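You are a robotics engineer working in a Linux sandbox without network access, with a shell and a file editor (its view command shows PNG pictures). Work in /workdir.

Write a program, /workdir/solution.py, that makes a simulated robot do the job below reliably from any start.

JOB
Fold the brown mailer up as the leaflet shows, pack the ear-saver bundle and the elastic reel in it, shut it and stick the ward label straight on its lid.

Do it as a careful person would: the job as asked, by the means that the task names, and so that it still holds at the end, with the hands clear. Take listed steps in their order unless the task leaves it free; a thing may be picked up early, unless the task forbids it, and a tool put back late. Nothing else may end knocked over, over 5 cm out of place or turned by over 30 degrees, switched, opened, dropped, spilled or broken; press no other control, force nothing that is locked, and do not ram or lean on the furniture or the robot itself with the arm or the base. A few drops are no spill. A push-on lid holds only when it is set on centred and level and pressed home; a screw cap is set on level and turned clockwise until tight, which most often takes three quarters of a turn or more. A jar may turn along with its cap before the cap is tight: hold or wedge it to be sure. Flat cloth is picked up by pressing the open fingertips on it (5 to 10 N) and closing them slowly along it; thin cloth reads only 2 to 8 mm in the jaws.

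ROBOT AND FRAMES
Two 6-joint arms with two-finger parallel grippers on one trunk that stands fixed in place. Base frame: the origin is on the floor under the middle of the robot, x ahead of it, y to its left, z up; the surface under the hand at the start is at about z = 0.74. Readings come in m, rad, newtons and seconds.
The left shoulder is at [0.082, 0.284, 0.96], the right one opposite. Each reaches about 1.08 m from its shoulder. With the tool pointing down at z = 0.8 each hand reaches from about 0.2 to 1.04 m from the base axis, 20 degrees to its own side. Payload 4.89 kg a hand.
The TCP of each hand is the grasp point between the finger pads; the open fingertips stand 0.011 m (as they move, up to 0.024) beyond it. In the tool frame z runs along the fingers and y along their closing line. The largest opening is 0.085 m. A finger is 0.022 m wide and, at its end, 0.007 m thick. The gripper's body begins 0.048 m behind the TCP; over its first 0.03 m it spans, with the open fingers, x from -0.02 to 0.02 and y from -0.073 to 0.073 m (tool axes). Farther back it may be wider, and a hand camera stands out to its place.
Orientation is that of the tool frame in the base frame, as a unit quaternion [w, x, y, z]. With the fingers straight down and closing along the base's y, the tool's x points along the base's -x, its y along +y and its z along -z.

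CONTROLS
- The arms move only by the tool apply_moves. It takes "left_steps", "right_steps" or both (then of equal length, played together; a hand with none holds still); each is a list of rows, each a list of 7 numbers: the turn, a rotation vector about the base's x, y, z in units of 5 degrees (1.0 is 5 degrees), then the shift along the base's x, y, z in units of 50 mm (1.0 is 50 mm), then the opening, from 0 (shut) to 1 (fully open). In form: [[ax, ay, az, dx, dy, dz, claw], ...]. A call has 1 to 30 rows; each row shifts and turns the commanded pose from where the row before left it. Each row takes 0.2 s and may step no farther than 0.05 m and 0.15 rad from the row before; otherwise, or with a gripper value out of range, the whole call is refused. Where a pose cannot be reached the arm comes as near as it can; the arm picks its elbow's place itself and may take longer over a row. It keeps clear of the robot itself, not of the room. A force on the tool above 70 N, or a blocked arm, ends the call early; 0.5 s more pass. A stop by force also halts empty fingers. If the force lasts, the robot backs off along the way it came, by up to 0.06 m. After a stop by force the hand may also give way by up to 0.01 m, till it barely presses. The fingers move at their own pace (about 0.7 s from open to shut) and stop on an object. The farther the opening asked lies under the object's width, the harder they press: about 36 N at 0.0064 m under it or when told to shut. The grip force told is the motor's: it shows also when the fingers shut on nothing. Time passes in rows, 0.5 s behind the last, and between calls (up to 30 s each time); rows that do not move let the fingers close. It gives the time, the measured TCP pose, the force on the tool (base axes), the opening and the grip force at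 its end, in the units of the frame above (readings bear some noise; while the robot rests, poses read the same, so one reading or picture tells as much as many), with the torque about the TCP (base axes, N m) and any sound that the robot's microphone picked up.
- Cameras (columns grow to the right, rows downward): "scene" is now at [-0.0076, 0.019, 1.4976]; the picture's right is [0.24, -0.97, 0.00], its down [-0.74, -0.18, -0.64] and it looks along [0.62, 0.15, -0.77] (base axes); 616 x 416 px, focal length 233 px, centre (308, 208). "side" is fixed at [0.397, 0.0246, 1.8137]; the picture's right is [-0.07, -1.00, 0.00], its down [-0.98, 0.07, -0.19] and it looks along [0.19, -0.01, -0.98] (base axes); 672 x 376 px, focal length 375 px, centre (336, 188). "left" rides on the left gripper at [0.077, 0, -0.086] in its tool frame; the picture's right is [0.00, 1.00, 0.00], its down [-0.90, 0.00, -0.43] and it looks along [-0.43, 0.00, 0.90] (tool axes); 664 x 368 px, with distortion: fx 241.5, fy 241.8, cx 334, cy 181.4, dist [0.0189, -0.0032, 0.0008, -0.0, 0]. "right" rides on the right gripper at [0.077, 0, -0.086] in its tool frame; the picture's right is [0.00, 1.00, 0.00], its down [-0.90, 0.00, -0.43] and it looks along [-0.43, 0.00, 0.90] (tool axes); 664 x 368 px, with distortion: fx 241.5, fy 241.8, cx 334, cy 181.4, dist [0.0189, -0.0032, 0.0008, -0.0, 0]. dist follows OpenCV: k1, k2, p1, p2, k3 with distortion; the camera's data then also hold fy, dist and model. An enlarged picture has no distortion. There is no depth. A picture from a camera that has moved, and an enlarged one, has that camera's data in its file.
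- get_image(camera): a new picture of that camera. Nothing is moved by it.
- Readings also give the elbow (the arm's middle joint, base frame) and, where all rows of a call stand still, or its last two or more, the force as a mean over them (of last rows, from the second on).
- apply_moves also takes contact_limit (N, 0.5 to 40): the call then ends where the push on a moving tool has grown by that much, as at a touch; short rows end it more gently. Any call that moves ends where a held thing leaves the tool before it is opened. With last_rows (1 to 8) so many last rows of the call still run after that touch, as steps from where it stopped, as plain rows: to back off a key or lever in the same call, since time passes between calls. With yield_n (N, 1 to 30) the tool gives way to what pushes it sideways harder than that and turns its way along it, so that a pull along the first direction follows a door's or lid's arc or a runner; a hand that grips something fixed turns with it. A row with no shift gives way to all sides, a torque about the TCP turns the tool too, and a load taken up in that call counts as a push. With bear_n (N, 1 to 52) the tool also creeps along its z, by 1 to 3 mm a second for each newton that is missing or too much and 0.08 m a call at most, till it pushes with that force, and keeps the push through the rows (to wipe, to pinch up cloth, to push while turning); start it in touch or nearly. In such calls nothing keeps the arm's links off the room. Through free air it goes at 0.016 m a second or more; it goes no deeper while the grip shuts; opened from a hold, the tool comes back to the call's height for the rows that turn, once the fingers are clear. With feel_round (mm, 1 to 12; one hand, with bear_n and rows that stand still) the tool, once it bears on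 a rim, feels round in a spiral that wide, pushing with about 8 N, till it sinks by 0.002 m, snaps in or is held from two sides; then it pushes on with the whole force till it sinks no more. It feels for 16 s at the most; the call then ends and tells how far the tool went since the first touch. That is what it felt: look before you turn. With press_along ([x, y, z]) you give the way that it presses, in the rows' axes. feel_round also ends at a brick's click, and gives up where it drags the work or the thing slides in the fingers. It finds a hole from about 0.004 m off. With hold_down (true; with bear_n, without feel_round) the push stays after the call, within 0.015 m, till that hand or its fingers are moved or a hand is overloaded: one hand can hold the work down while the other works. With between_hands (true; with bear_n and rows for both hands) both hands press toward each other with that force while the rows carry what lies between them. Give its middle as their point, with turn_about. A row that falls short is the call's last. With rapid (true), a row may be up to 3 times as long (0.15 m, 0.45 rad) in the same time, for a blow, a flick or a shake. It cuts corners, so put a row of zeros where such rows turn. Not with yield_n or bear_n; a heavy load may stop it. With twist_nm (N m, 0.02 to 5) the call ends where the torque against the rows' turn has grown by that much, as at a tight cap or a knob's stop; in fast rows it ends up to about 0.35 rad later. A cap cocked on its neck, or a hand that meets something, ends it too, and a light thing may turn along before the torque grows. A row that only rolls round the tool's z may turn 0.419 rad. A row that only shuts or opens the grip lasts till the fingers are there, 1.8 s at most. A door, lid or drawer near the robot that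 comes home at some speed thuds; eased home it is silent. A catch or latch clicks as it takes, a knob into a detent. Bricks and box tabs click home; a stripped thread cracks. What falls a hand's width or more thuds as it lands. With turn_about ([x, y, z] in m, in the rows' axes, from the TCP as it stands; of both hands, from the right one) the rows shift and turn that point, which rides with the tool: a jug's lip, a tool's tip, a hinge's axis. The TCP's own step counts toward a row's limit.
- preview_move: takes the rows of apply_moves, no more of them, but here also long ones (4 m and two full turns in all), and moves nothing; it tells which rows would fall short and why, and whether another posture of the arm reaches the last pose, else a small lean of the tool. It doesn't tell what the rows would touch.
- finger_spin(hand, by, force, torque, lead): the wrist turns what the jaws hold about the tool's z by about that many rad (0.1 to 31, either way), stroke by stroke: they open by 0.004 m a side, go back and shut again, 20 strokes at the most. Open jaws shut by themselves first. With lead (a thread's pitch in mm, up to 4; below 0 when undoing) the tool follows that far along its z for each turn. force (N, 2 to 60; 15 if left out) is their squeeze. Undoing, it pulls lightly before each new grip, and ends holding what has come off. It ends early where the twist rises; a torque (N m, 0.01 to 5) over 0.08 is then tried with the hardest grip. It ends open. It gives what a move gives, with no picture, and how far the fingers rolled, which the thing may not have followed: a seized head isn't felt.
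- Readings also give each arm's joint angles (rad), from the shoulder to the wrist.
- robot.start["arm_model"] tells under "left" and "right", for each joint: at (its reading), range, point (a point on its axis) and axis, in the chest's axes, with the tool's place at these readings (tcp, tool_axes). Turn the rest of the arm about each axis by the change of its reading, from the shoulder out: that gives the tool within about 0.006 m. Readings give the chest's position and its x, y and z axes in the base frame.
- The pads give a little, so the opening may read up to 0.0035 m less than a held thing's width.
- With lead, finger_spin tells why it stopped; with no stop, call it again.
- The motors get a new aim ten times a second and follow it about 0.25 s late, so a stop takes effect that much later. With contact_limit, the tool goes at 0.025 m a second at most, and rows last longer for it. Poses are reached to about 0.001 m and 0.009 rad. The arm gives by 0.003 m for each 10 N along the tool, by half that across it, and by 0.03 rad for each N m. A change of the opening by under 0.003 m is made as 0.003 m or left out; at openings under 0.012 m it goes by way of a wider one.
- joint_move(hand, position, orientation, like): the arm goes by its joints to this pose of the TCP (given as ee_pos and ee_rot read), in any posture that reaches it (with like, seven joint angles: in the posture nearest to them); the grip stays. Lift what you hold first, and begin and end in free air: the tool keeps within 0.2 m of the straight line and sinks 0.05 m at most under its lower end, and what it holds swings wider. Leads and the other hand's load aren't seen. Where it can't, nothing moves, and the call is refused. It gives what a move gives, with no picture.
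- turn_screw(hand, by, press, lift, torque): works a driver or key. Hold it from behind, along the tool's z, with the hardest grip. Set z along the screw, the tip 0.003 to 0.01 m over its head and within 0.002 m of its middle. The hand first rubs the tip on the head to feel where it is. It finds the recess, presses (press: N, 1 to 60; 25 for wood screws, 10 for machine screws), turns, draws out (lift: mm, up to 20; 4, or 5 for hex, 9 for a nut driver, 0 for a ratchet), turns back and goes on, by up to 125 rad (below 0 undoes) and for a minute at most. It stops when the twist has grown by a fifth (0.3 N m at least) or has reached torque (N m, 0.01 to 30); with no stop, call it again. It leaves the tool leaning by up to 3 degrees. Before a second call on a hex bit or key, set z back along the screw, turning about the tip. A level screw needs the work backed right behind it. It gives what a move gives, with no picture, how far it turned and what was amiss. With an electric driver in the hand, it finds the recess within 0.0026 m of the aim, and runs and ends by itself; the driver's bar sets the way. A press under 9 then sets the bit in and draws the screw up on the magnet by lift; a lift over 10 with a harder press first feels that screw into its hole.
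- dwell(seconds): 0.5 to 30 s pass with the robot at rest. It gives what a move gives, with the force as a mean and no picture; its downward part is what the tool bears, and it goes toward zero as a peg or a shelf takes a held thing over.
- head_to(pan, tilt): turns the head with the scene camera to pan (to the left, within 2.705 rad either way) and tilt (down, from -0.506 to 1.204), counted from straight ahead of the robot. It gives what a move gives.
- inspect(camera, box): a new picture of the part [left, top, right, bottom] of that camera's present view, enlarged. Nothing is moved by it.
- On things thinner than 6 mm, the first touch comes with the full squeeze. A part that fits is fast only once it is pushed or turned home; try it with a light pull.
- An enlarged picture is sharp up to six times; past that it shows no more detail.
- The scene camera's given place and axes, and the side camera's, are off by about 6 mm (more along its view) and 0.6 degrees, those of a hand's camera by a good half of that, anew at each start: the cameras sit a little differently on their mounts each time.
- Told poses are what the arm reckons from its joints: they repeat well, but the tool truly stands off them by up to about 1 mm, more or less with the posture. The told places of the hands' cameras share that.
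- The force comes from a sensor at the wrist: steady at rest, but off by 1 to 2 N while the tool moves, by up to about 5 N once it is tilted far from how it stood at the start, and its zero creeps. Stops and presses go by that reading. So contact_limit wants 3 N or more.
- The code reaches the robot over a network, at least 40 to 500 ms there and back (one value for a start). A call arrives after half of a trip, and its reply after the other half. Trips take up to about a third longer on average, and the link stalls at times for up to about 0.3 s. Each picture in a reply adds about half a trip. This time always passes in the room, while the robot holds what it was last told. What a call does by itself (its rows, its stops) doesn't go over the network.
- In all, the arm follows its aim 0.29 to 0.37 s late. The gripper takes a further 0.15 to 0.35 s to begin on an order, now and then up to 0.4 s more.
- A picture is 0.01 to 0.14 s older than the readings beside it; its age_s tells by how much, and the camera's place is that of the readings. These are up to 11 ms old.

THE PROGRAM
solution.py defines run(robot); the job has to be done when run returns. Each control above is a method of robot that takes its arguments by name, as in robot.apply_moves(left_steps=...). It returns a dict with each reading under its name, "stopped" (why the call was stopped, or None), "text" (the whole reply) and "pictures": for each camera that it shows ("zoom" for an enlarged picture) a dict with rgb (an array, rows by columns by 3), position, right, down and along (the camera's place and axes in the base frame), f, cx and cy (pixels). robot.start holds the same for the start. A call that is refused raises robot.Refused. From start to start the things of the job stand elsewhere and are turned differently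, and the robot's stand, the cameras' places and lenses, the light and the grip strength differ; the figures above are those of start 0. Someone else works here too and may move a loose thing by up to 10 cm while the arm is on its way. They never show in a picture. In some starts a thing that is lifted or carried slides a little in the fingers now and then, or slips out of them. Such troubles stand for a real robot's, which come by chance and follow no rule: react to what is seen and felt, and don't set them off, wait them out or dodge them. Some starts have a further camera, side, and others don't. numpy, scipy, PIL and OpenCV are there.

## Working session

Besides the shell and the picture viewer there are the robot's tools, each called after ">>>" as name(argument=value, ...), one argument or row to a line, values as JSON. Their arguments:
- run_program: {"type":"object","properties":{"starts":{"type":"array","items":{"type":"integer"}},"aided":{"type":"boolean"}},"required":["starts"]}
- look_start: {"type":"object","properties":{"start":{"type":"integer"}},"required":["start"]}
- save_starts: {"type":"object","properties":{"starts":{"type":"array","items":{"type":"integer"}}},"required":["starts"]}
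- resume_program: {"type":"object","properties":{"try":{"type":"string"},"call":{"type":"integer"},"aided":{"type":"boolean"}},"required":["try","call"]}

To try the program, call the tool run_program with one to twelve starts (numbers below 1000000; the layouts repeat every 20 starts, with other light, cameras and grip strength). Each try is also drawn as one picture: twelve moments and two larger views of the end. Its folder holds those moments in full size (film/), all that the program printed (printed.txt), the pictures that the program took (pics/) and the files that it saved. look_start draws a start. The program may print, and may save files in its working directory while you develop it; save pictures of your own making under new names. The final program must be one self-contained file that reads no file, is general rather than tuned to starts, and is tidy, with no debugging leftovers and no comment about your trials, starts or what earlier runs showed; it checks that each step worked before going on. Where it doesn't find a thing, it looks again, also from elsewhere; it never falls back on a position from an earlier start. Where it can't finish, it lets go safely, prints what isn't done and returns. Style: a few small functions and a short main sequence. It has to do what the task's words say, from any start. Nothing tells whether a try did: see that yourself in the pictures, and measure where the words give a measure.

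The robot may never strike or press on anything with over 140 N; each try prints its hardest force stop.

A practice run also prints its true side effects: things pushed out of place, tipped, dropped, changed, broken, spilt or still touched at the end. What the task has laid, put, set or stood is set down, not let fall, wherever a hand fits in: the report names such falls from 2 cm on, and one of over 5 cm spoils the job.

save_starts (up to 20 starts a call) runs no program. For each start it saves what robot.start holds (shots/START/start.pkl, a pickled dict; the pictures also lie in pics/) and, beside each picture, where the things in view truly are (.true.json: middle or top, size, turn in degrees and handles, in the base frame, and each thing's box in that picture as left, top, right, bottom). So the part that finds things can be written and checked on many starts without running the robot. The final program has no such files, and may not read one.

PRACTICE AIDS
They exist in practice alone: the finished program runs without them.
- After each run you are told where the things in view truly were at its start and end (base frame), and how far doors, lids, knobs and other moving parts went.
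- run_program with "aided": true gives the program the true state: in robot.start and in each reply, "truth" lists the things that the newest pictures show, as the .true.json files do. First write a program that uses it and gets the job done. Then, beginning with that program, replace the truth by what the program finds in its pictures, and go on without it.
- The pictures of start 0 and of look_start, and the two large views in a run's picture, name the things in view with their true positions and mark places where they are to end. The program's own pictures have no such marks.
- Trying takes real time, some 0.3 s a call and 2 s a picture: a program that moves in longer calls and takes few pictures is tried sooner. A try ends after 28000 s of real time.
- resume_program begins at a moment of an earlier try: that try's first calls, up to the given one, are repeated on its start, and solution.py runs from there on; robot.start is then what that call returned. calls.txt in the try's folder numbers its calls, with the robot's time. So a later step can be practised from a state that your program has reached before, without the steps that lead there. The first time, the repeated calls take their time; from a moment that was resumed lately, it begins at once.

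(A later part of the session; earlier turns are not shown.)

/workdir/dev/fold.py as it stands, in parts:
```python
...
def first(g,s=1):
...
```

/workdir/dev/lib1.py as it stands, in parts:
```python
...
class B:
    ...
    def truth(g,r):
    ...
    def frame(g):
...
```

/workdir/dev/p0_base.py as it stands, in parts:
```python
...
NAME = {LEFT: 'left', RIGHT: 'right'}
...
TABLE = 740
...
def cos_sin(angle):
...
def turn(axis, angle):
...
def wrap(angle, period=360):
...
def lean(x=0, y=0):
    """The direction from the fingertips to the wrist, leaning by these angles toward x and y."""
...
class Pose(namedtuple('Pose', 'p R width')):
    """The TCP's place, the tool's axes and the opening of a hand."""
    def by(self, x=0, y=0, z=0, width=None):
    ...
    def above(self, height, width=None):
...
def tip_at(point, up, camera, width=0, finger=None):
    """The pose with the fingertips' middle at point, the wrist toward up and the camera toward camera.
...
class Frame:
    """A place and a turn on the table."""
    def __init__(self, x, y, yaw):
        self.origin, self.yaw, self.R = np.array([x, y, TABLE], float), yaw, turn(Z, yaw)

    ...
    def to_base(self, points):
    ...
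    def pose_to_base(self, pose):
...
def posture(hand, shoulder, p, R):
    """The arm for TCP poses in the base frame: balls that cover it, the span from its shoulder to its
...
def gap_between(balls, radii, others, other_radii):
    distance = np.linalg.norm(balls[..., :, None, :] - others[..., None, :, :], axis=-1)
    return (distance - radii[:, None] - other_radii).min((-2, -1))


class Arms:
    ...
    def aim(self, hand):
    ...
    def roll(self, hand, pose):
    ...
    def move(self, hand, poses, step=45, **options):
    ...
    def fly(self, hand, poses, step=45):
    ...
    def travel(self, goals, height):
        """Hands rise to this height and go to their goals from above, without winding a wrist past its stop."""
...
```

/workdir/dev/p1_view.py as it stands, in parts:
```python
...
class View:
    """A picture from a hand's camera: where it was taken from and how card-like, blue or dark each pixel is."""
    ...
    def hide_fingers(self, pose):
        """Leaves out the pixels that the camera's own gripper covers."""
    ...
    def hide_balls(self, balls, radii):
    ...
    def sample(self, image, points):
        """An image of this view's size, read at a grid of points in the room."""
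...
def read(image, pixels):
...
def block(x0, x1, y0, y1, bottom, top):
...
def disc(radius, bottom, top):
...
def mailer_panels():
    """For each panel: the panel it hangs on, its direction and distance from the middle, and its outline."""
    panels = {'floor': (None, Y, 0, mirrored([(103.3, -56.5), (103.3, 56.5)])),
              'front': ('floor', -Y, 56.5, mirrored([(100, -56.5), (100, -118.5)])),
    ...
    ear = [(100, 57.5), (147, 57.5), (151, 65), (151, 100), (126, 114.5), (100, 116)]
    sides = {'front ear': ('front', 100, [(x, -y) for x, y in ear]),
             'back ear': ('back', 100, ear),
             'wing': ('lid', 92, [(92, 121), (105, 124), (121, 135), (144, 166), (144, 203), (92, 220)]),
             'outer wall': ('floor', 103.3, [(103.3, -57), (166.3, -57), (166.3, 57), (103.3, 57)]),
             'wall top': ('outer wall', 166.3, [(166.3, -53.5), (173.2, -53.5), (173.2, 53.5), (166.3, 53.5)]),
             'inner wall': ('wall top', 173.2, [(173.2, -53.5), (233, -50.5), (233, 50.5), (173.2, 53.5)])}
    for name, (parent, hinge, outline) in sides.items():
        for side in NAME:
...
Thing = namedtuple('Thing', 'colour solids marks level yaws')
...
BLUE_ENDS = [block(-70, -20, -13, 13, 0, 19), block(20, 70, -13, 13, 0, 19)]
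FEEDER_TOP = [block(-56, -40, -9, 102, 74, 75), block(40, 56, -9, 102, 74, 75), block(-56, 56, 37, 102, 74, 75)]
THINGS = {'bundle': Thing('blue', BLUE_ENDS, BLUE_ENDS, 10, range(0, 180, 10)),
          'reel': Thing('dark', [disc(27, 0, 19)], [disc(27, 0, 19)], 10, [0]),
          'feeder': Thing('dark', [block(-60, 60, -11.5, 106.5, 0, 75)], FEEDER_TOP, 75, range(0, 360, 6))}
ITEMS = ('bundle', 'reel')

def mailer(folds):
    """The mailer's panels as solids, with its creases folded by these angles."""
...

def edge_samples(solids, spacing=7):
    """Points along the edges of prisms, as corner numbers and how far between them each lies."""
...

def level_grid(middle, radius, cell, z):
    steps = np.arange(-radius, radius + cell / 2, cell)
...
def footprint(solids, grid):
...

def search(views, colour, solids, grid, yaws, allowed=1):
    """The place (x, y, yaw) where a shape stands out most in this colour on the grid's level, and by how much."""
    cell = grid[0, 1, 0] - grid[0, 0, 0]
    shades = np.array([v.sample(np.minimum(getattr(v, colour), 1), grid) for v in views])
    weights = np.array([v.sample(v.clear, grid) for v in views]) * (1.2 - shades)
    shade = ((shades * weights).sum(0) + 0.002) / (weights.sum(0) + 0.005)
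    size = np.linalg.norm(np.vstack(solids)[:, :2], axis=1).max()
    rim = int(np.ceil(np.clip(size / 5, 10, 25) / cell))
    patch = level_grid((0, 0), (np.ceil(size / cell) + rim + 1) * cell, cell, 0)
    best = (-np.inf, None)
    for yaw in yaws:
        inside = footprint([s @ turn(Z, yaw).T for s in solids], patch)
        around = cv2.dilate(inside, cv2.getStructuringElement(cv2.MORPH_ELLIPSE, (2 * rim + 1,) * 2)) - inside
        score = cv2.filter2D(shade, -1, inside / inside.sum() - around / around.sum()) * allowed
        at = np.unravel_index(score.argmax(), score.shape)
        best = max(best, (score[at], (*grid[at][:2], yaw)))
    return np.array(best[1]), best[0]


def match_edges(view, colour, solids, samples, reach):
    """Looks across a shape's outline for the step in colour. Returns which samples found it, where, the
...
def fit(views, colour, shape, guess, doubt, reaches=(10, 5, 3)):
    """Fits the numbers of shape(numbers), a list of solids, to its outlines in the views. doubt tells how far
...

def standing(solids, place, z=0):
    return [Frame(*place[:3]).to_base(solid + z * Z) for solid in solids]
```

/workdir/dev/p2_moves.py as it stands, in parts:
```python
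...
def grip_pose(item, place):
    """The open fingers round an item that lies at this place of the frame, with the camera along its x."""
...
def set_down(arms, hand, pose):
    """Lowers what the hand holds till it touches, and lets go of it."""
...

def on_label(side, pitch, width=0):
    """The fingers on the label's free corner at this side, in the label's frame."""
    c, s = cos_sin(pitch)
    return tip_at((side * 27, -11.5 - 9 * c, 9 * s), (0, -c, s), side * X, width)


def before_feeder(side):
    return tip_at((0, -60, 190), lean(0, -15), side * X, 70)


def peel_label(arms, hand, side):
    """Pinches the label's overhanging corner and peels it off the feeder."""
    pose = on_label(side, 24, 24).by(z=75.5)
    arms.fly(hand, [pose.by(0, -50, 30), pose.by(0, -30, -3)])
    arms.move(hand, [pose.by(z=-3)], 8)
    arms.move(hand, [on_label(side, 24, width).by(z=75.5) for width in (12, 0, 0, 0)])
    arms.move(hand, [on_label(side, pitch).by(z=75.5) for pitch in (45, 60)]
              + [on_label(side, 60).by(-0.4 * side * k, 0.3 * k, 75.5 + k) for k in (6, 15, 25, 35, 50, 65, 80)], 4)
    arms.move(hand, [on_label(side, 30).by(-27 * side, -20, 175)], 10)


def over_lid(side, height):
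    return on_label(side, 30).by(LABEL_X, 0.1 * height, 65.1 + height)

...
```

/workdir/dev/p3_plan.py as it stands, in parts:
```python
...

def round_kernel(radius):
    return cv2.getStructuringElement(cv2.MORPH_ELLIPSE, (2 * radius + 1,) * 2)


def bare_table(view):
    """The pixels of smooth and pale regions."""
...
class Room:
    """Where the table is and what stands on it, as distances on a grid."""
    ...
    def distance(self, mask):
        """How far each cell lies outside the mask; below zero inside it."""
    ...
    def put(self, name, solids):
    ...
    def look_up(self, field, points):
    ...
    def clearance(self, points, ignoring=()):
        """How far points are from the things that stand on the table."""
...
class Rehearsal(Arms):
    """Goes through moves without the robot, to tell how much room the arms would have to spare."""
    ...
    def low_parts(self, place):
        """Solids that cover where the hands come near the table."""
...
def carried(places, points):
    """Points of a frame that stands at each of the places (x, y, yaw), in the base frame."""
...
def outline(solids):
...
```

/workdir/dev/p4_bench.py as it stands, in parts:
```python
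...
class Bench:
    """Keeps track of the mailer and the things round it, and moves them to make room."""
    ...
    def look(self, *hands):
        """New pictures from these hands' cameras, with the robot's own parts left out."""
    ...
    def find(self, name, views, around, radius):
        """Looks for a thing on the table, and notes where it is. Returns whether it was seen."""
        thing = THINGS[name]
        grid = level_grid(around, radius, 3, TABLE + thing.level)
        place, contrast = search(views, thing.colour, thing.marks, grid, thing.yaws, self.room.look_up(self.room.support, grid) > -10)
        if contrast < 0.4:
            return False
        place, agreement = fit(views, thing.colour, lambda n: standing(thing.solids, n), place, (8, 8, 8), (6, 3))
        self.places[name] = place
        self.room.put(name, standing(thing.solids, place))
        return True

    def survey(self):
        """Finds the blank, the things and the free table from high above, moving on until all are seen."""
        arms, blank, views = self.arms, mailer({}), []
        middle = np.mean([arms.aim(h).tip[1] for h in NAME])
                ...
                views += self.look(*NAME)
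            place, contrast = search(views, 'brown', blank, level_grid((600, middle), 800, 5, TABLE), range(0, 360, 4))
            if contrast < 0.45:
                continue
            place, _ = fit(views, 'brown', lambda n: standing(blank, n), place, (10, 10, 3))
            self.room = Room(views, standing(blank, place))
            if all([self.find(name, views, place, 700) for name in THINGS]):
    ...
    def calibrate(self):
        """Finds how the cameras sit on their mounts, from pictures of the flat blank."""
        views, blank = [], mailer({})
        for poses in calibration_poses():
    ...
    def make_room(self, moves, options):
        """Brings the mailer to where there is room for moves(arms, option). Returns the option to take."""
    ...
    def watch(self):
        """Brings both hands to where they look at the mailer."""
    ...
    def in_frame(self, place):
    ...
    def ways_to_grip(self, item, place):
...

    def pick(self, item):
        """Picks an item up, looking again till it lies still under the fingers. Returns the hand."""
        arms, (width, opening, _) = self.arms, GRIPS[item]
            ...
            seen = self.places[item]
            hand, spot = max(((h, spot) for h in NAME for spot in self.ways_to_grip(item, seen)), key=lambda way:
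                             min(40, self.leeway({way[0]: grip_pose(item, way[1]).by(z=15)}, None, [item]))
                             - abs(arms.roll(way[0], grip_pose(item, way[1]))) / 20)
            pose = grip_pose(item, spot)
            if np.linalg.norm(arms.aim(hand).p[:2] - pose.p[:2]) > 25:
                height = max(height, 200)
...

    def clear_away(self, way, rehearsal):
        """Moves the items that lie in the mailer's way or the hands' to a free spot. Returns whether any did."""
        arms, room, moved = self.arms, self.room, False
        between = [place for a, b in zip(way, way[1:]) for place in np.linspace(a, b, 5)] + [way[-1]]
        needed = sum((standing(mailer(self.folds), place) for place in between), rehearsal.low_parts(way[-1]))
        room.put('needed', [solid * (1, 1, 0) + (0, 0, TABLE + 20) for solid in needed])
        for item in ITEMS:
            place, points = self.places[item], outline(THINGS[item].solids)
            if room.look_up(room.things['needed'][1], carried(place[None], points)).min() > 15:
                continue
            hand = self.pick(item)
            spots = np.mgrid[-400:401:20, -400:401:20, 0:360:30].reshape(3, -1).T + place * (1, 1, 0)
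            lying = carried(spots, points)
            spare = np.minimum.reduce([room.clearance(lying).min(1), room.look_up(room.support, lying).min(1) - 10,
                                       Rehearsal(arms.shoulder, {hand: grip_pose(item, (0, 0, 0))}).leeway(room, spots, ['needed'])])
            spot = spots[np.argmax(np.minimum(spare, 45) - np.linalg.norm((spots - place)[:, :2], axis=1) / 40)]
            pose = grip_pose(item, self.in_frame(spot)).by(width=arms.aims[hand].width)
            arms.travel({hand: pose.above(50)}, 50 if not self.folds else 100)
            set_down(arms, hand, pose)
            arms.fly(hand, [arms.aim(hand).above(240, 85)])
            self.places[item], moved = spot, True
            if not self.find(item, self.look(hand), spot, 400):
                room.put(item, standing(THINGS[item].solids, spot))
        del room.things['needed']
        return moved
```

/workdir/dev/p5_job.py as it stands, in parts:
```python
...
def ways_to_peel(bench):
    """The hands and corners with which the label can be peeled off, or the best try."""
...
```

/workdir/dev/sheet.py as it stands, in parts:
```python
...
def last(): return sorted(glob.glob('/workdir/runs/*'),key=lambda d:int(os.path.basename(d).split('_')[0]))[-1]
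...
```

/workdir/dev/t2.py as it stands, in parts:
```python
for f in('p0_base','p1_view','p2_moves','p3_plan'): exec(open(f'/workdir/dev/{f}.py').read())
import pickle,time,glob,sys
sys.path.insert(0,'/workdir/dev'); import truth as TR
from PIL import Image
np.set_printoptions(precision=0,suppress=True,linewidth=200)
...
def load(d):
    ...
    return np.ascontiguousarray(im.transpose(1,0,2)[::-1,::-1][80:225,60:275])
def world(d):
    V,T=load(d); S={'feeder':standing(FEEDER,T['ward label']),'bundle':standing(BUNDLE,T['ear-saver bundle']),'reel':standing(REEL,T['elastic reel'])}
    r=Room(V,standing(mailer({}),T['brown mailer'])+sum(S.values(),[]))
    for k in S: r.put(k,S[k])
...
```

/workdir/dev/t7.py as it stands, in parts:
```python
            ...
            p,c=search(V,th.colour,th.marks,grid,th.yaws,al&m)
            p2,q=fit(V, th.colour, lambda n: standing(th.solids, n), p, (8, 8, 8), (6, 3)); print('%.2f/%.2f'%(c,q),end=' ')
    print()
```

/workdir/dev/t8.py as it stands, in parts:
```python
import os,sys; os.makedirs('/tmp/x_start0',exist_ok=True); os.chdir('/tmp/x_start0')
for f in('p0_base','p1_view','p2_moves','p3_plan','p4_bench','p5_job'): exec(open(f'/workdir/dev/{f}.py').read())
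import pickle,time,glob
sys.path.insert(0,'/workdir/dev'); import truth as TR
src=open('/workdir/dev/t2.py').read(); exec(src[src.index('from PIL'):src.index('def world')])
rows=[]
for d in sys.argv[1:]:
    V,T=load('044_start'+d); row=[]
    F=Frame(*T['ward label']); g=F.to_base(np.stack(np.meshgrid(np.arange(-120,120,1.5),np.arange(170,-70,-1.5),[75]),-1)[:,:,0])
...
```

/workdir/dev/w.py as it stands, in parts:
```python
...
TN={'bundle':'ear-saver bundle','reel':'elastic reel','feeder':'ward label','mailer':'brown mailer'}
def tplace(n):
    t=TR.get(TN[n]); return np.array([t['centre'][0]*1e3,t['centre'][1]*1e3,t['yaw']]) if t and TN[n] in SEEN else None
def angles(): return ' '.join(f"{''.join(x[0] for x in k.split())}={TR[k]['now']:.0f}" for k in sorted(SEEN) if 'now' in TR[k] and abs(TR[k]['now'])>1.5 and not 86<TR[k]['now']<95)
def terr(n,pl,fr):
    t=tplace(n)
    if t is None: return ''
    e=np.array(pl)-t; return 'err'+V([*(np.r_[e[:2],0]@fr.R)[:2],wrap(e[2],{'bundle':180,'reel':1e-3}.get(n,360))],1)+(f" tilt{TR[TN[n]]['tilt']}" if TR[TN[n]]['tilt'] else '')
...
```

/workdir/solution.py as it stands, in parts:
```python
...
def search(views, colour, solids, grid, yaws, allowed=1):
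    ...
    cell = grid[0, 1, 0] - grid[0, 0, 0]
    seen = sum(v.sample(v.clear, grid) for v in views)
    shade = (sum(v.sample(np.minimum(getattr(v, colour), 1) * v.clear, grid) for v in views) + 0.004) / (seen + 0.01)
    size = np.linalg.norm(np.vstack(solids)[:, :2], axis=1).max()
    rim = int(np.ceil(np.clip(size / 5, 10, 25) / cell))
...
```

```bash
cd /workdir/dev; python - <<'E'
s=open('/workdir/dev/p1_view.py').read()
s=s.replace("""    shades = np.array([v.sample(np.minimum(getattr(v, colour), 1), grid) for v in views])
    weights = np.array([v.sample(v.clear, grid) for v in views]) * (1.2 - shades)
    shade = ((shades * weights).sum(0) + 0.002) / (weights.sum(0) + 0.005)
""","""    seen = sum(v.sample(v.clear, grid) for v in views)
    shade = (sum(v.sample(np.minimum(getattr(v, colour), 1) * v.clear, grid) for v in views) + 0.004) / (seen + 0.01)
""")
s=s.replace("""        inside = footprint([s @ turn(Z, yaw).T for s in solids], patch)
        around = cv2.dilate(inside, cv2.getStructuringElement(cv2.MORPH_ELLIPSE, (2 * rim + 1,) * 2)) - inside
""","""        turned = [solid @ turn(Z, yaw).T for solid in solids]
        inside = footprint(turned, patch)
        around = cv2.dilate(inside, round_kernel(rim)) - inside + 3 * (footprint([np.vstack(turned)], patch) - inside)
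""")
s=s.replace("""def level_grid(""","""def round_kernel(radius):
    return cv2.getStructuringElement(cv2.MORPH_ELLIPSE, (2 * radius + 1,) * 2)


def level_grid(""")
open('/workdir/dev/p1_view.py','w').write(s)
s=open('/workdir/dev/p3_plan.py').read()
s=s.replace("""def round_kernel(radius):
    return cv2.getStructuringElement(cv2.MORPH_ELLIPSE, (2 * radius + 1,) * 2)


""","")
open('/workdir/dev/p3_plan.py','w').write(s)
E
sed -i "s/print('%.2f\/%.2f'%(c,q),end=' ')/print('%.2f\/%.2f'%(c,q),(p-T[n]) if k=='feeder' else '',end=' ')/" t7.py; python t7.py 40 41 42 43 46 47 50 51 53 56
```

```text
40 | bundle 0.62/0.38  0.37/0.25  | reel 0.77/0.74  0.41/0.34  | feeder 0.61/0.50 [  9. -11. 381.] 0.65/0.26 [108.  91. 177.] 
41 | bundle 0.72/0.49  0.34/0.14  | reel 0.74/0.74  0.35/0.25  | feeder 0.64/0.48 [ -7.   1. 357.] 0.58/0.24 [125.  49. 189.] 
42 | bundle 0.62/0.44  0.29/0.25  | reel 0.63/0.48  0.45/0.42  | feeder 0.49/0.47 [ -2.   2. 362.] 0.57/0.02 [-263. -301.  182.] 
43 | bundle 0.61/0.46  0.35/0.40  | reel 0.71/0.72  0.40/0.31  | feeder 0.45/0.43 [  4.  -1. 354.] 0.53/0.03 [ 313. -352.  330.] 
46 | bundle 0.76/0.52  0.34/0.30  | reel 0.75/0.91  0.40/0.39  | feeder 0.69/0.64 [  0.   0. 357.] 0.60/0.26 [129. -54. 177.] 
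47 | bundle 0.71/0.33  0.32/0.20  | reel 0.70/0.81  0.35/0.28  | feeder 0.52/0.52 [ -6.   2. 375.] 0.63/0.08 [ 291. -400.  171.] 
50 | bundle 0.70/0.44  0.50/0.25  | reel 0.80/0.92  0.47/0.40  | feeder 0.64/0.43 [ -5.   1. 366.] 0.57/0.00 [301. 193. 330.] 
51 | bundle 0.65/0.53  0.35/0.28  | reel 0.76/0.76  0.42/0.33  | feeder 0.59/0.48 [  5.  -5. 357.] 0.54/0.21 [122.  82. 171.] 
53 | bundle 0.55/0.47  0.32/0.27  | reel 0.77/0.92  0.42/0.42  | feeder 0.81/0.55 [ -2.  -1. 359.] 0.67/0.15 [130. -40. 167.] 
56 | bundle 0.78/0.46  0.37/0.22  | reel 0.73/0.85  0.33/0.39  | feeder 0.58/0.52 [ 2.  3. 10.] 0.46/0.18 [ 68. 129. 142.] 
```

```bash
cd /workdir/dev; python - <<'E'
s=open('/workdir/dev/p1_view.py').read()
s=s.replace("""FEEDER_TOP = [block(-56, -40, -9, 102, 74, 75), block(40, 56, -9, 102, 74, 75), block(-56, 56, 37, 102, 74, 75)]
""","""FEEDER_TOP = [block(-56, -40, -56, 55, 74, 75), block(40, 56, -56, 55, 74, 75), block(-56, 56, -10, 55, 74, 75)]
LABEL_ON_FEEDER = (0, -47.5, 75.5)
""")
s=s.replace("[block(-60, 60, -11.5, 106.5, 0, 75)]","[block(-60, 60, -59, 59, 0, 75)]")
s=s.replace('''def search(views, colour, solids, grid, yaws, allowed=1):
    """The place (x, y, yaw) where a shape stands out most in this colour on the grid's level, and by how much."""''','''def search(views, colour, solids, grid, yaws, allowed=1):
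    """Yields the places (x, y, yaw) where a shape stands out in this colour on the grid's level, the best first."""''')
s=s.replace("""    best = (-np.inf, None)
    for yaw in yaws:""","""    scores = []
    for yaw in yaws:""")
s=s.replace("""        score = cv2.filter2D(shade, -1, inside / inside.sum() - around / around.sum()) * allowed
        at = np.unravel_index(score.argmax(), score.shape)
        best = max(best, (score[at], (*grid[at][:2], yaw)))
    return np.array(best[1]), best[0]
""","""        scores.append(cv2.filter2D(shade, -1, inside / inside.sum() - around / around.sum()))
    contrast, best_yaw = np.max(scores, axis=0) * allowed, np.take(yaws, np.argmax(scores, axis=0))
    for _ in range(4):
        at = np.unravel_index(contrast.argmax(), contrast.shape)
        if contrast[at] > 0.38:
            yield np.array([*grid[at][:2], best_yaw[at]]), contrast[at]
        contrast[np.linalg.norm(grid - grid[at], axis=-1) < 25] = 0
""")
s=s.replace('''def standing(solids, place, z=0):''','''def locate(views, thing, grid, allowed=1):
    """The place on the table that fits a thing best, or None."""
    found = []
    for guess, contrast in search(views, thing.colour, thing.marks, grid, thing.yaws, allowed):
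        place, agreement = fit(views, thing.colour, lambda n: standing(thing.solids, n), guess, (8, 8, 8), (8, 5, 3))
        found.append((contrast + agreement, *place))
    return np.array(max(found)[1:]) if found and max(found)[0] > 0.8 else None


def standing(solids, place, z=0):''')
open('/workdir/dev/p1_view.py','w').write(s)
E
cat > t7.py <<'E'
import os,sys; os.makedirs('/tmp/x_start0',exist_ok=True); os.chdir('/tmp/x_start0')
for f in('p0_base','p1_view','p2_moves','p3_plan','p4_bench','p5_job'): exec(open(f'/workdir/dev/{f}.py').read())
import pickle,time,glob
sys.path.insert(0,'/workdir/dev'); import truth as TR
src=open('/workdir/dev/t2.py').read(); exec(src[src.index('from PIL'):src.index('def world')])
np.set_printoptions(precision=0,suppress=True)
for d in sys.argv[1:]:
    V,T=load('044_start'+d); MID=(V[0].position+V[1].position)[1]/2; blank=mailer({})
    place=T['brown mailer']; room=Room(V,standing(blank,place)); print(d,end=' ')
    T['ward label'][:2]=Frame(*T['ward label']).to_base((0,47.5,0))[:2]
    for k,n in(('bundle','ear-saver bundle'),('reel','elastic reel'),('feeder','ward label')):
        th=THINGS[k]; grid=level_grid(place,700,3,TABLE+th.level); al=room.look_up(room.support,grid)>(25 if k=='feeder' else 0)
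        print('|',k[0],end=' ')
        for p,c in search(V,th.colour,th.marks,grid,th.yaws,al):
            p2,q=fit(V, th.colour, lambda n: standing(th.solids, n), p, (8, 8, 8), (8,5, 3)); print('%.2f/%.2f:%.0f'%(c,q,np.linalg.norm((p2-T[n])[:2]))+('a%.0f'%wrap(p2[2]-T[n][2]) if k=='feeder' else ''),end=' ')
    print()
E
python t7.py 40 41 42 43 46 47 50 51 53 56
```

```text
40 | b 0.62/0.37:0 | r 0.77/0.75:1 0.41/0.33:133 0.39/0.24:71 | f 0.76/0.59:2a-3 0.67/0.24:44a180 0.64/0.00:472a3 0.62/0.24:44a180 
41 | b 0.72/0.50:3 0.38/0.26:94 | r 0.74/0.74:3 | f 0.64/0.46:4a4 0.61/0.09:380a14 0.58/0.45:3a-178 0.54/0.06:345a40 
42 | b 0.62/0.44:9 | r 0.63/0.49:8 0.45/0.39:684 0.39/0.49:420 | f 0.53/0.02:321a26 0.52/0.00:332a11 0.51/0.00:341a12 0.51/0.06:313a13 
43 | b 0.61/0.49:9 0.39/0.37:88 | r 0.71/0.71:9 0.40/0.32:628 | f 0.56/0.04:504a-44 0.55/0.04:469a-46 0.55/0.05:497a-42 0.53/0.02:433a-45 
46 | b 0.76/0.53:2 0.41/0.30:92 | r 0.75/0.93:2 0.40/0.42:551 | f 0.68/0.64:4a0 0.60/0.33:18a180 0.55/0.01:505a14 0.53/0.01:392a6 
47 | b 0.71/0.34:3 0.39/0.16:93 | r 0.70/0.79:2 | f 0.54/0.46:7a-5 0.53/0.23:18a61 0.51/0.18:48a178 0.50/0.08:520a-176 
50 | b 0.70/0.45:4 0.50/0.30:1243 0.39/0.24:87 0.39/0.28:1179 | r 0.80/0.91:6 0.47/0.37:200 | f 0.65/0.00:360a-12 0.64/0.42:8a-4 0.61/0.11:359a-12 0.61/0.11:355a-13 
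51 | b 0.65/0.53:2 | r 0.76/0.76:2 0.42/0.35:144 | f 0.57/0.43:4a1 0.55/0.06:622a-59 0.55/0.02:633a-44 0.55/0.05:582a-38 
53 | b 0.55/0.47:2 0.39/0.23:91 | r 0.77/0.91:2 0.42/0.45:427 0.41/0.17:790 0.41/0.34:678 | f 0.82/0.54:6a-1 0.68/0.17:62a179 0.63/0.08:63a-180 0.60/0.28:22a32 
56 | b 0.78/0.46:5 0.40/0.22:94 0.39/0.23:93 | r 0.73/0.85:4 | f 0.60/0.54:5a-1 0.51/0.51:2a5 0.49/0.52:1a94 0.48/0.28:54a-179 
```

```bash
cd /workdir/dev; python - <<'E'
s=open('/workdir/dev/p1_view.py').read()
s=s.replace("""    seen = sum(v.sample(v.clear, grid) for v in views)
    shade = (sum(v.sample(np.minimum(getattr(v, colour), 1) * v.clear, grid) for v in views) + 0.004) / (seen + 0.01)
""","""    shade = np.minimum(*(mean_shade(views, colour, level) for level in (grid, np.minimum(grid, (np.inf, np.inf, TABLE + 10)))))
""")
s=s.replace("""def search(""","""def mean_shade(views, colour, grid):
    seen = sum(v.sample(v.clear, grid) for v in views)
    return (sum(v.sample(np.minimum(getattr(v, colour), 1) * v.clear, grid) for v in views) + 0.004) / (seen + 0.01)


def search(""")
open('/workdir/dev/p1_view.py','w').write(s)
E
python t7.py 40 41 42 43 46 47 50 51 53 56 | sed 's/|.*| f//'
```

```text
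40  0.71/0.59:2a-3 0.64/0.24:44a180 0.60/0.25:589a15 0.56/0.25:44a-180 
41  
42  0.43/0.27:513a-158 0.43/0.29:482a-153 0.43/0.19:426a19 0.43/0.27:463a-177 
43  0.49/0.46:11a0 0.43/0.17:57a174 0.40/0.13:39a-163 0.38/0.22:3a21 
46  0.47/0.64:4a0 0.41/0.29:27a180 
47  0.52/0.46:7a-5 0.48/0.17:48a179 0.43/0.18:47a178 0.42/0.31:8a8 
50  0.65/0.42:8a-4 0.55/0.26:51a-179 0.49/0.48:10a4 0.49/0.25:52a-177 
51  0.59/0.48:4a-0 0.51/0.19:45a179 0.48/0.20:44a174 0.45/0.47:4a-1 
53  0.67/0.54:6a-1 0.62/0.17:62a179 0.60/0.27:25a67 0.57/0.16:62a179 
56  0.63/0.54:5a-1 0.55/0.28:54a-179 0.49/0.31:10a55 0.47/0.21:36a-144 
```

```bash
cd /workdir/dev; python - <<'E'
s=open('/workdir/dev/p1_view.py').read()
a=s.index("def mean_shade"); b=s.index("def search(")
s=s[:a]+s[b:]
s=s.replace("""    shade = np.minimum(*(mean_shade(views, colour, level) for level in (grid, np.minimum(grid, (np.inf, np.inf, TABLE + 10)))))
""","""    seen = sum(v.sample(v.clear, grid) for v in views)
    shade = (sum(v.sample(np.minimum(getattr(v, colour), 1) * v.clear, grid) for v in views) + 0.004) / (seen + 0.01)
""")
a=s.index("    for _ in range(4):\n        at = np.unravel"); b=s.index("def match_edges")
s=s[:a]+"""    peaks = (contrast == ndimage.maximum_filter(contrast, int(40 / cell))) & (contrast > 0.36)
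    return sorted(zip(contrast[peaks], *grid[peaks].T[:2], best_yaw[peaks]), reverse=True)[:20]


"""+s[b:]
s=s.replace('''"""Yields the places (x, y, yaw) where a shape stands out in this colour on the grid's level, the best first."""''','''"""Where a shape stands out in this colour on the grid's level: a list of (contrast, x, y, yaw)."""''')
s=s.replace("for guess, contrast in search(","for contrast, *guess in search(")
open('/workdir/dev/p1_view.py','w').write(s)
E
sed -i 's/for p,c in search/for c,*p in search/; s/; print(.%.2f\/%.2f:/; (q>0.2) and print('"'"'%.2f\/%.2f:/' t7.py; time python t7.py 40 41 42 43 46 47 50 51 53 56 | sed 's/|.*| f//'
```

```text
40  0.76/0.59:2a-3 0.67/0.24:44a180 0.59/0.25:589a14 
41  0.64/0.46:4a4 0.58/0.45:3a-178 0.39/0.50:11a91 
42  0.50/0.47:1a1 0.47/0.22:712a87 0.44/0.24:722a24 0.44/0.48:11a-178 0.39/0.34:469a-171 0.39/0.27:519a-158 0.38/0.27:488a-158 
43  0.47/0.46:11a1 
46  0.68/0.64:4a0 0.60/0.33:18a180 
47  0.54/0.46:7a-5 0.53/0.23:18a61 
50  0.64/0.42:8a-4 0.55/0.26:51a-179 0.43/0.25:37a-154 
51  0.57/0.43:4a1 0.47/0.24:55a-89 0.41/0.21:42a88 
53  0.82/0.54:6a-1 
56  0.60/0.54:5a-1 0.48/0.28:54a-179 0.42/0.27:20a166 
real	0m18.094s
user	0m17.677s
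sys	0m0.881s
```

```bash
cd /workdir/dev; python - <<'E'
s=open('/workdir/dev/p1_view.py').read()
s=s.replace("max(found)[0] > 0.8","max(found)[0] > 0.9")
s=s.replace("""ITEMS = ('bundle', 'reel')""","""ITEMS = ('bundle', 'reel')""")
s=s.replace("""def edge_samples(""","""BLANK = Thing('brown', mailer({}), mailer({}), 0, range(0, 360, 4))


def edge_samples(""")
open('/workdir/dev/p1_view.py','w').write(s)
s=open('/workdir/dev/p4_bench.py').read()
a=s.index("        thing = THINGS[name]\n"); b=s.index("    def survey")
s=s[:a]+"""        thing = THINGS[name]
        grid = level_grid(around, radius, 3, TABLE + thing.level)
        place = locate(views, thing, grid, self.room.look_up(self.room.support, grid) > 0)
        if place is not None:
            self.places[name] = place
            self.room.put(name, standing(thing.solids, place))
        return place is not None

"""+s[b:]
s=s.replace("""            place, contrast = search(views, 'brown', blank, level_grid((600, middle), 800, 5, TABLE), range(0, 360, 4))
            if contrast < 0.45:
                continue
            place, _ = fit(views, 'brown', lambda n: standing(blank, n), place, (10, 10, 3))
""","""            place = locate(views, BLANK, level_grid((600, middle), 800, 5, TABLE))
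            if place is None:
                continue
""")
s=s.replace("arms, blank, views = self.arms, mailer({}), []","arms, blank, views = self.arms, BLANK.solids, []").replace("views, blank = [], mailer({})","views, blank = [], BLANK.solids")
open('/workdir/dev/p4_bench.py','w').write(s)
s=open('/workdir/dev/p2_moves.py').read()
a=s.index("def on_label("); b=s.index("def over_lid")
s=s[:a]+'''def on_label(side, pitch, width=0):
    """The fingers on the label's free corner at this side, seen from the label's middle."""
    c, s = cos_sin(pitch)
    return tip_at((side * 27, -11.5 - 9 * c, 9 * s), (0, -c, s), side * X, width)


def before_feeder(side):
    return tip_at((0, -108, 190), lean(0, -15), side * X, 70)


def peel_label(arms, hand, side):
    """Pinches the label's overhanging corner and peels it off the feeder."""
    def at(pitch, width=0):
        return on_label(side, pitch, width).by(*LABEL_ON_FEEDER)

    arms.fly(hand, [at(24, 24).by(0, -50, 30), at(24, 24).by(0, -30, -3)])
    arms.move(hand, [at(24, 24).by(z=-3)], 8)
    arms.move(hand, [at(24, width) for width in (12, 0, 0, 0)])
    arms.move(hand, [at(45), at(60)] + [at(60).by(-0.4 * side * k, 0.3 * k, k) for k in (6, 15, 25, 35, 50, 65, 80)], 4)
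    arms.move(hand, [at(30).by(-27 * side, -20, 100)], 10)


'''+s[b:]
open('/workdir/dev/p2_moves.py','w').write(s)
s=open('/workdir/dev/w.py').read()
s=s.replace("t=TR.get(TN[n]); return np.array([t['centre'][0]*1e3,t['centre'][1]*1e3,t['yaw']]) if t and TN[n] in SEEN else None",
"t=TR.get(TN[n])\n    if not(t and TN[n] in SEEN): return None\n    p=np.array([t['centre'][0]*1e3,t['centre'][1]*1e3,t['yaw']])\n    if n=='feeder': p[:2]=Frame(*p).to_base((0,47.5,0))[:2]\n    return p")
open('/workdir/dev/w.py','w').write(s)
E
cat > t2.py <<'E'
for f in('p0_base','p1_view','p2_moves','p3_plan'): exec(open(f'/workdir/dev/{f}.py').read())
import pickle,time,glob,sys
sys.path.insert(0,'/workdir/dev'); import truth as TR
from PIL import Image
np.set_printoptions(precision=0,suppress=True,linewidth=200)
SH={h:np.array([60,-420*h,960.]) for h in NAME}
def load(d):
    D=pickle.load(open(f'/workdir/runs/{d}/views.pkl','rb')); V=[]
    for tag,cam,p,P in D['views']:
        if cam=='scene': continue
        h=1 if cam=='right' else -1; v=View(p,h); v.hide_fingers(Pose(*P[h]))
        for k in NAME:
            a=posture(k,SH[k],P[k][0],P[k][1]); v.hide_balls(a.balls[10*(k==h):],a.radii[10*(k==h):])
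        V.append(v)
    T={k:np.array([t['centre'][0]*1e3,t['centre'][1]*1e3,t.get('yaw',0)]) for k,t in TR.truth(int(d.split('start')[1])%20).items() if 'centre' in t}
    T['ward label'][:2]=Frame(*T['ward label']).to_base((0,47.5,0))[:2]
    return V,T
def draw(room,views,shapes=(),S=2):
    G=level_grid((700,0),1200,4,TABLE); w=sum(v.sample(v.clear,G) for v in views)+1e-3
    im=(sum(v.sample(v.rgb,G)*v.sample(v.clear,G)[...,None] for v in views)/w[...,None]*200).clip(0,255).astype('u1')
    m=room.look_up(room.things['tall'][1],G)<0; im[m]=im[m]//2+(100,0,0)
    m=np.abs(room.look_up(room.support,G))<9; im[m]=(0,200,0)
    for solids,c in shapes:
        f=footprint(solids,G); im[(f-cv2.erode(f,np.ones((3,3))))>0]=c
    for h in NAME: im[np.linalg.norm((G-SH[h])[...,:2],axis=-1)<60]=(255,255,0)
    return np.ascontiguousarray(im.transpose(1,0,2)[::-1,::-1][150:490,80:520])
def world(): pass
E
cat > t9.py <<'E'
exec(open('/workdir/dev/t2.py').read())
ims=[]
for d in sys.argv[1:]:
    V,T=load('044_start'+d); known=[standing(THINGS[k].solids,T[n]) for k,n in(('bundle','ear-saver bundle'),('reel','elastic reel'),('feeder','ward label'))]
    room=Room(V,sum(known,standing(BLANK.solids,T['brown mailer']))); ims.append(draw(room,V,[(k,(0,0,255)) for k in known])); print(d,T['brown mailer'])
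Image.fromarray(np.vstack([np.hstack(ims[i:i+3]) for i in (0,3)])).save('/tmp/a.png')
E
python t9.py 53 43 46 51 40 47
```

```text
53 [ 359. -420. -101.]
43 [ 332. -404.  -76.]
46 [ 487. -344.  -83.]
51 [ 409. -354. -150.]
40 [655. 120.  78.]
47 [704. -59.  20.]
```

View /tmp/a.png

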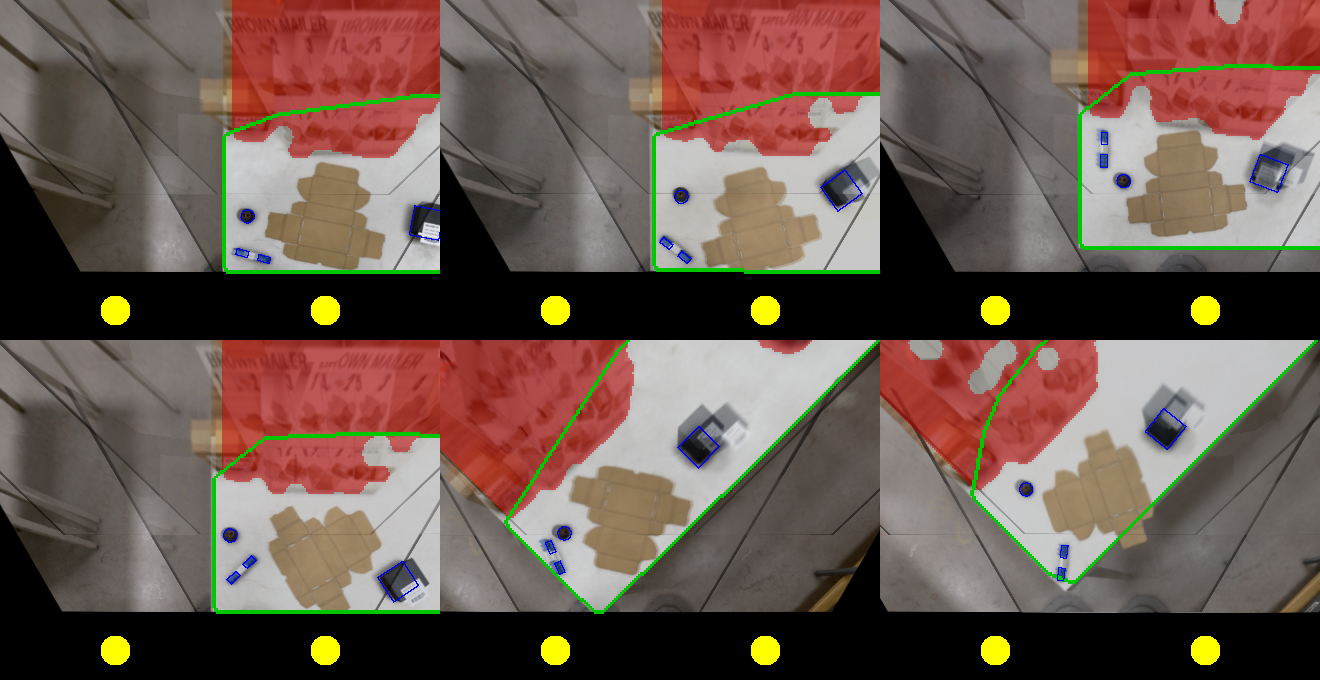

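```bash
cd /workdir/dev; python - <<'E'
s=open('/workdir/dev/p0_base.py').read()
s=s.replace("""    distance = np.linalg.norm(balls[..., :, None, :] - others[..., None, :, :], axis=-1)
    return (distance - radii[:, None] - other_radii).min((-2, -1))
""","""    squares = (balls ** 2).sum(-1)[..., None] + (others ** 2).sum(-1)[..., None, :] - 2 * balls @ np.swapaxes(others, -1, -2)
    return (np.sqrt(np.abs(squares)) - (radii[:, None] + other_radii)).min((-2, -1))
""")
s=s.replace("self.origin, self.yaw, self.R = np.array([x, y, TABLE], float), yaw, turn(Z, yaw)","self.origin, self.yaw, self.R = np.array([x, y, TABLE], float), yaw, turn(Z, yaw)")
open('/workdir/dev/p0_base.py','w').write(s)
s=open('/workdir/dev/p4_bench.py').read()
a=s.index("    def clear_away")
s=s[:a]+'''    def clear_away(self, way, rehearsal):
        """Moves the items that lie in the mailer's way or the hands' to freer spots. Returns whether it moved any."""
        arms, room, moved = self.arms, self.room, False
        between = [place for a, b in zip(way, way[1:]) for place in np.linspace(a, b, 5)] + [way[-1]]
        needed = sum((standing(mailer(self.folds), place) for place in between), rehearsal.low_parts(way[-1]))
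        needed = room.distance(footprint(needed, room.GRID) > 0)
        for item in ITEMS:
            place, points = self.places[item], outline(THINGS[item].solids)
            spots = np.mgrid[-600:601:20, -600:601:20, 0:360:30].reshape(3, -1).T + place * (1, 1, 0)
            lying = carried(spots, points)
            spare = np.min([room.clearance(lying, [item]), room.look_up(room.support, lying) - 8,
                            room.look_up(needed, lying)], axis=(0, 2))
            now = room.look_up(needed, carried(place[None], points)).min()
            spots, spare = spots[spare > max(now + 20, 10)], spare[spare > max(now + 20, 10)]
            if now > 10 or not len(spots):
                continue
            reach = {h: Rehearsal(arms.shoulder, {h: grip_pose(item, (0, 0, 0))}).leeway(room, spots, [item]) for h in NAME}
            hands = [h for h in NAME if reach[h].max() > 10 and self.best_grip(item, [h])[0] > 0]
            if not hands:
                continue
            hand = self.pick(item, hands)
            worth = np.minimum(np.minimum(spare, reach[hand]), 35) - np.linalg.norm((spots - place)[:, :2], axis=1) / 40
            self.carry(hand, item, spots[worth.argmax()])
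            moved = True
        return moved

    def carry(self, hand, item, spot):
        """Sets the item that a hand holds down at a spot of the table."""
        arms = self.arms
        pose = grip_pose(item, self.in_frame(spot)).by(width=arms.aims[hand].width)
        arms.travel({hand: pose.above(50)}, 200 if self.folds else 110)
        set_down(arms, hand, pose)
        arms.fly(hand, [arms.aim(hand).above(240, 85)])
        self.places[item] = spot
        if not self.find(item, self.look(hand), spot, 400):
            self.room.put(item, standing(THINGS[item].solids, spot))
'''
s=s.replace('''    def pick(self, item):
''','''    def best_grip(self, item, hands):
        """The grip on an item that leaves most room: that room, the hand and the item's place in the frame."""
        def leeway(hand, spot):
            pose = grip_pose(item, spot).by(z=15)
            return min(40, self.leeway({hand: pose}, None, [item])) - abs(self.arms.roll(hand, pose)) / 20

        return max((leeway(h, spot), h, tuple(spot)) for h in hands for spot in self.ways_to_grip(item, self.places[item]))

    def pick(self, item, hands=NAME):
''')
a=s.index("            hand, spot = max(((h, spot)"); b=s.index("            pose = grip_pose(item, spot)\n            if np.linalg")
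s=s[:a]+"            _, hand, spot = self.best_grip(item, hands)\n"+s[b:]
open('/workdir/dev/p4_bench.py','w').write(s)
E
cat > t6.py <<'E'
import os,sys; os.makedirs('/tmp/x_start0',exist_ok=True); os.chdir('/tmp/x_start0')
for f in('p0_base','p1_view','p2_moves','p3_plan','p4_bench','p5_job'): exec(open(f'/workdir/dev/{f}.py').read())
import pickle,time,glob
sys.path.insert(0,'/workdir/dev'); import truth as TR
src=open('/workdir/dev/t2.py').read(); exec(src[src.index('from PIL'):src.index('def world')])
class Fake(Rehearsal):
    def __init__(s): s.shoulder=SH; s.frame=Frame(0,0,0); s.clicks=0; s.moments=[]; s.aims={h:s.frame.pose_to_base(tip_at((500,-h*270+MID,300),Z,-X,85)) for h in NAME}
    def measured(s,h): return s.aims[h]._replace(width=s.aims[h].width+8)
def VV(p): return '(%.0f,%.0f,%.0f)'%(p[0],p[1],wrap(p[2]))
TERMS=['sup']+[h+t for h in 'LR' for t in('far','near','roll','self','room','arm')]
for d in sys.argv[1:]:
    V,T=load('044_start'+d); MID=(V[0].position+V[1].position)[1]/2; b=Bench(Fake()); it=iter([V[:2],V[2:]]); b.look=lambda *h:next(it); t0=time.time()
    b.survey(); out=[d,VV(b.arms.frame.place)]; b.look=lambda *h:None; shapes=[]
    def find(n,v,around,r):
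        b.room.put(n,standing(THINGS[n].solids,b.places[n])); out.append(n[0]+VV(b.places[n])) if r==400 else 0; return True
    b.find=find; last=[b.arms.frame.place]
    def meas(*a):
        if np.any(last[0]!=b.arms.frame.place): out.append('.')
        last[0]=b.arms.frame.place
    b.measure=meas
    def rep(mv,o,c):
        b.watch(); r=Rehearsal(SH,{h:watch(h) for h in NAME},lambda a:mv(a,o)); l=r.leeway(b.room,b.arms.frame.place)[0]
        out.append(VV(b.arms.frame.place)+str(o).replace(' ','')+' '+','.join(t+'%.0f'%s.min() for t,s in zip(TERMS,r.spare) if s.size and s.min()<15)+' |')
        shapes.append((standing(mailer(b.folds),b.arms.frame.place)+sum((standing(THINGS[i].solids,b.places[i]) for i in ITEMS),[]),c))
    try:
        rep(wall_moves,b.make_room(wall_moves,(1,-1)),(0,0,255)); b.folds={'front':70,'back':85}
        rep(side_moves,b.make_room(side_moves,(-1,1)),(255,0,255)); b.folds={'front':90,'back':90,**{(n,s):90 for n in('front ear','back ear','outer wall','wall top','inner wall') for s in NAME}}
        for item in ITEMS: b.room.put(item, standing([disc(85, 0, 19)], b.places[item]))
        rep(closing_moves,b.make_room(closing_moves,[(h,w,-1) for h in NAME for w in ways_to_peel(b)]),(0,0,0))
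    except Failed as e: out.append(str(e))
    print(*out,'t%.0f'%(time.time()-t0),flush=True); np.save(f'/tmp/plan{d}.npy',draw(b.room,V,shapes))
E
export OMP_NUM_THREADS=1 OPENBLAS_NUM_THREADS=1; (python t6.py 53 43 40 41 50 > /tmp/o1 2>&1 & python t6.py 46 51 47 42 56 > /tmp/o2 2>&1; wait); cat /tmp/o1 /tmp/o2
```

```text
53 (359,-417,-101) b(480,-649,0) r(297,-709,150) . . . . (439,-97,-101)1 Rnear14 | . (399,-284,-94)1  | . (544,-125,-116)(-1,(1,-1),-1)  | t102
43 (338,-407,-76) . . . (397,-248,-98)-1 Larm4,Rnear4 | . (397,-368,-98)1 Lroom10,Larm10,Rroom12 | r(622,-121,60) . (480,-135,-113)(-1,(1,1),-1)  | t212
40 (656,119,78) . . . . (593,92,-42)1  | b(572,481,-180) r(687,283,-180) . (579,114,-72)-1 Lnear13 | (579,114,-72)(-1,(1,1),-1)  | t76
41 (605,-133,-45) . . . . . (534,-119,-113)-1  | . (617,-183,-60)-1 sup13,Lroom9 | (617,-183,-60)(-1,(1,1),-1)  | t41
50 (568,-19,-17) . (582,-57,-25)1  | . (616,-129,-70)-1 sup13,Rroom11 | (616,-129,-70)(-1,(1,1),-1)  | t30
46 (486,-344,-83) . (466,-271,-98)-1 Larm15 | . (466,-244,-83)-1  | . (386,-31,-98)(-1,(1,1),-1)  | t41
Traceback (most recent call last):
  File "/workdir/dev/t6.py", line 13, in <module>
    b.survey(); out=[d,VV(b.arms.frame.place)]; b.look=lambda *h:None; shapes=[]
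    ~~~~~~~~^^
  File "<string>", line 40, in survey
  File "/workdir/dev/t6.py", line 12, in <lambda>
    V,T=load('044_start'+d); MID=(V[0].position+V[1].position)[1]/2; b=Bench(Fake()); it=iter([V[:2],V[2:]]); b.look=lambda *h:next(it); t0=time.time()
                                                                                                                               ~~~~^^^^
StopIteration
```

```bash
cd /workdir/dev; cat > t7.py <<'E'
exec(open('/workdir/dev/t2.py').read())
for d in sys.argv[1:]:
    V,T=load('044_start'+d); MID=(V[0].position+V[1].position)[1]/2
    place=T['brown mailer']; room=Room(V,standing(BLANK.solids,place)); print(d,end=' ')
    for k,n in(('blank','brown mailer'),('bundle','ear-saver bundle'),('reel','elastic reel'),('feeder','ward label')):
        th=THINGS.get(k,BLANK); grid=level_grid(place,700,5 if k=='blank' else 3,TABLE+th.level); al=room.look_up(room.support,grid)>0
        print('|',k[:2],end=' ')
        for c,*p in search(V,th.colour,th.marks,grid,th.yaws,al):
            p2,q=fit(V, th.colour, lambda n: standing(th.solids, n), p, (8, 8, 8), (8,5, 3)); (c+q>0.8) and print('%.2f/%.2f:%.0f'%(c,q,np.linalg.norm((p2-T[n])[:2])),end=' ')
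    print()
E
python t7.py 51 42 47 56
```

```text
51 | bl 0.67/0.77:6 | bu 0.65/0.53:2 | re 0.76/0.76:2 | fe 0.57/0.43:4 
42 | bl 0.57/0.60:4 | bu 0.62/0.44:9 | re 0.63/0.49:8 0.45/0.39:684 0.39/0.49:420 | fe 0.50/0.47:1 0.44/0.48:11 
47 | bl 0.64/0.77:4 | bu 0.71/0.34:3 | re 0.70/0.79:2 | fe 0.54/0.46:7 
56 | bl 0.68/0.86:2 | bu 0.78/0.46:5 | re 0.73/0.85:4 | fe 0.60/0.54:5 
```

```bash
cd /workdir/dev; cat > t8.py <<'E'
exec(open('/workdir/dev/t2.py').read())
V,T=load('044_start51'); MID=(V[0].position+V[1].position)[1]/2
p=locate(V,BLANK,level_grid((600,MID),800,5,TABLE)); print(p,T['brown mailer'])
room=Room(V,standing(BLANK.solids,p))
for k,n in(('bundle','ear-saver bundle'),('reel','elastic reel'),('feeder','ward label')):
    th=THINGS[k]; g=level_grid(p,700,3,TABLE+th.level); print(k,locate(V,th,g,room.look_up(room.support,g)>0),T[n],room.look_up(room.support,T[n]))
    for c,*q in search(V,th.colour,th.marks,g,th.yaws,room.look_up(room.support,g)>0)[:3]: print('  ',c,q,fit(V, th.colour, lambda n: standing(th.solids, n), q, (8, 8, 8), (8,5, 3)))
E
python t8.py
```

```text
[ 411. -360.  210.] [ 409. -354. -150.]
bundle [383. -86. 134.] [382. -84. -46.] 112.0
   0.6563867 [np.float64(383.00940917032847), np.float64(-88.03168737049009), np.int64(130)] (array([383., -86., 134.]), np.float64(0.5))
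   0.37400663 [np.float64(452.00940917032847), np.float64(-151.0316873704901), np.int64(140)] (array([ 446., -151.,  134.]), np.float64(0.2830188679245283))
reel [521. -41.   4.] [520. -39. -13.] 72.0
   0.7662693 [np.float64(521.0094091703285), np.float64(-43.03168737049009), np.int64(0)] (array([521., -41.,   4.]), np.float64(0.7672955974842768))
   0.41406065 [np.float64(413.00940917032847), np.float64(-127.03168737049009), np.int64(0)] (array([ 411., -132.,   -4.]), np.float64(0.38461538461538464))
   0.36578327 [np.float64(278.00940917032847), np.float64(-703.0316873704901), np.int64(0)] (array([ 284., -712.,   -9.]), np.float64(0.3384615384615385))
feeder None [ 335. -711.  -57.] 120.0
   0.5694047 [np.float64(326.00940917032847), np.float64(-715.0316873704901), np.int64(318)] (array([ 330., -714.,  309.]), np.float64(0.2992125984251969))
   0.5532142 [np.float64(860.0094091703285), np.float64(-1027.03168737049), np.int64(270)] (array([  856., -1053.,   246.]), np.float64(0.051094890510948905))
   0.5476645 [np.float64(860.0094091703285), np.float64(-940.0316873704901), np.int64(270)] (array([ 856., -966.,  263.]), np.float64(0.05142857142857143))
```

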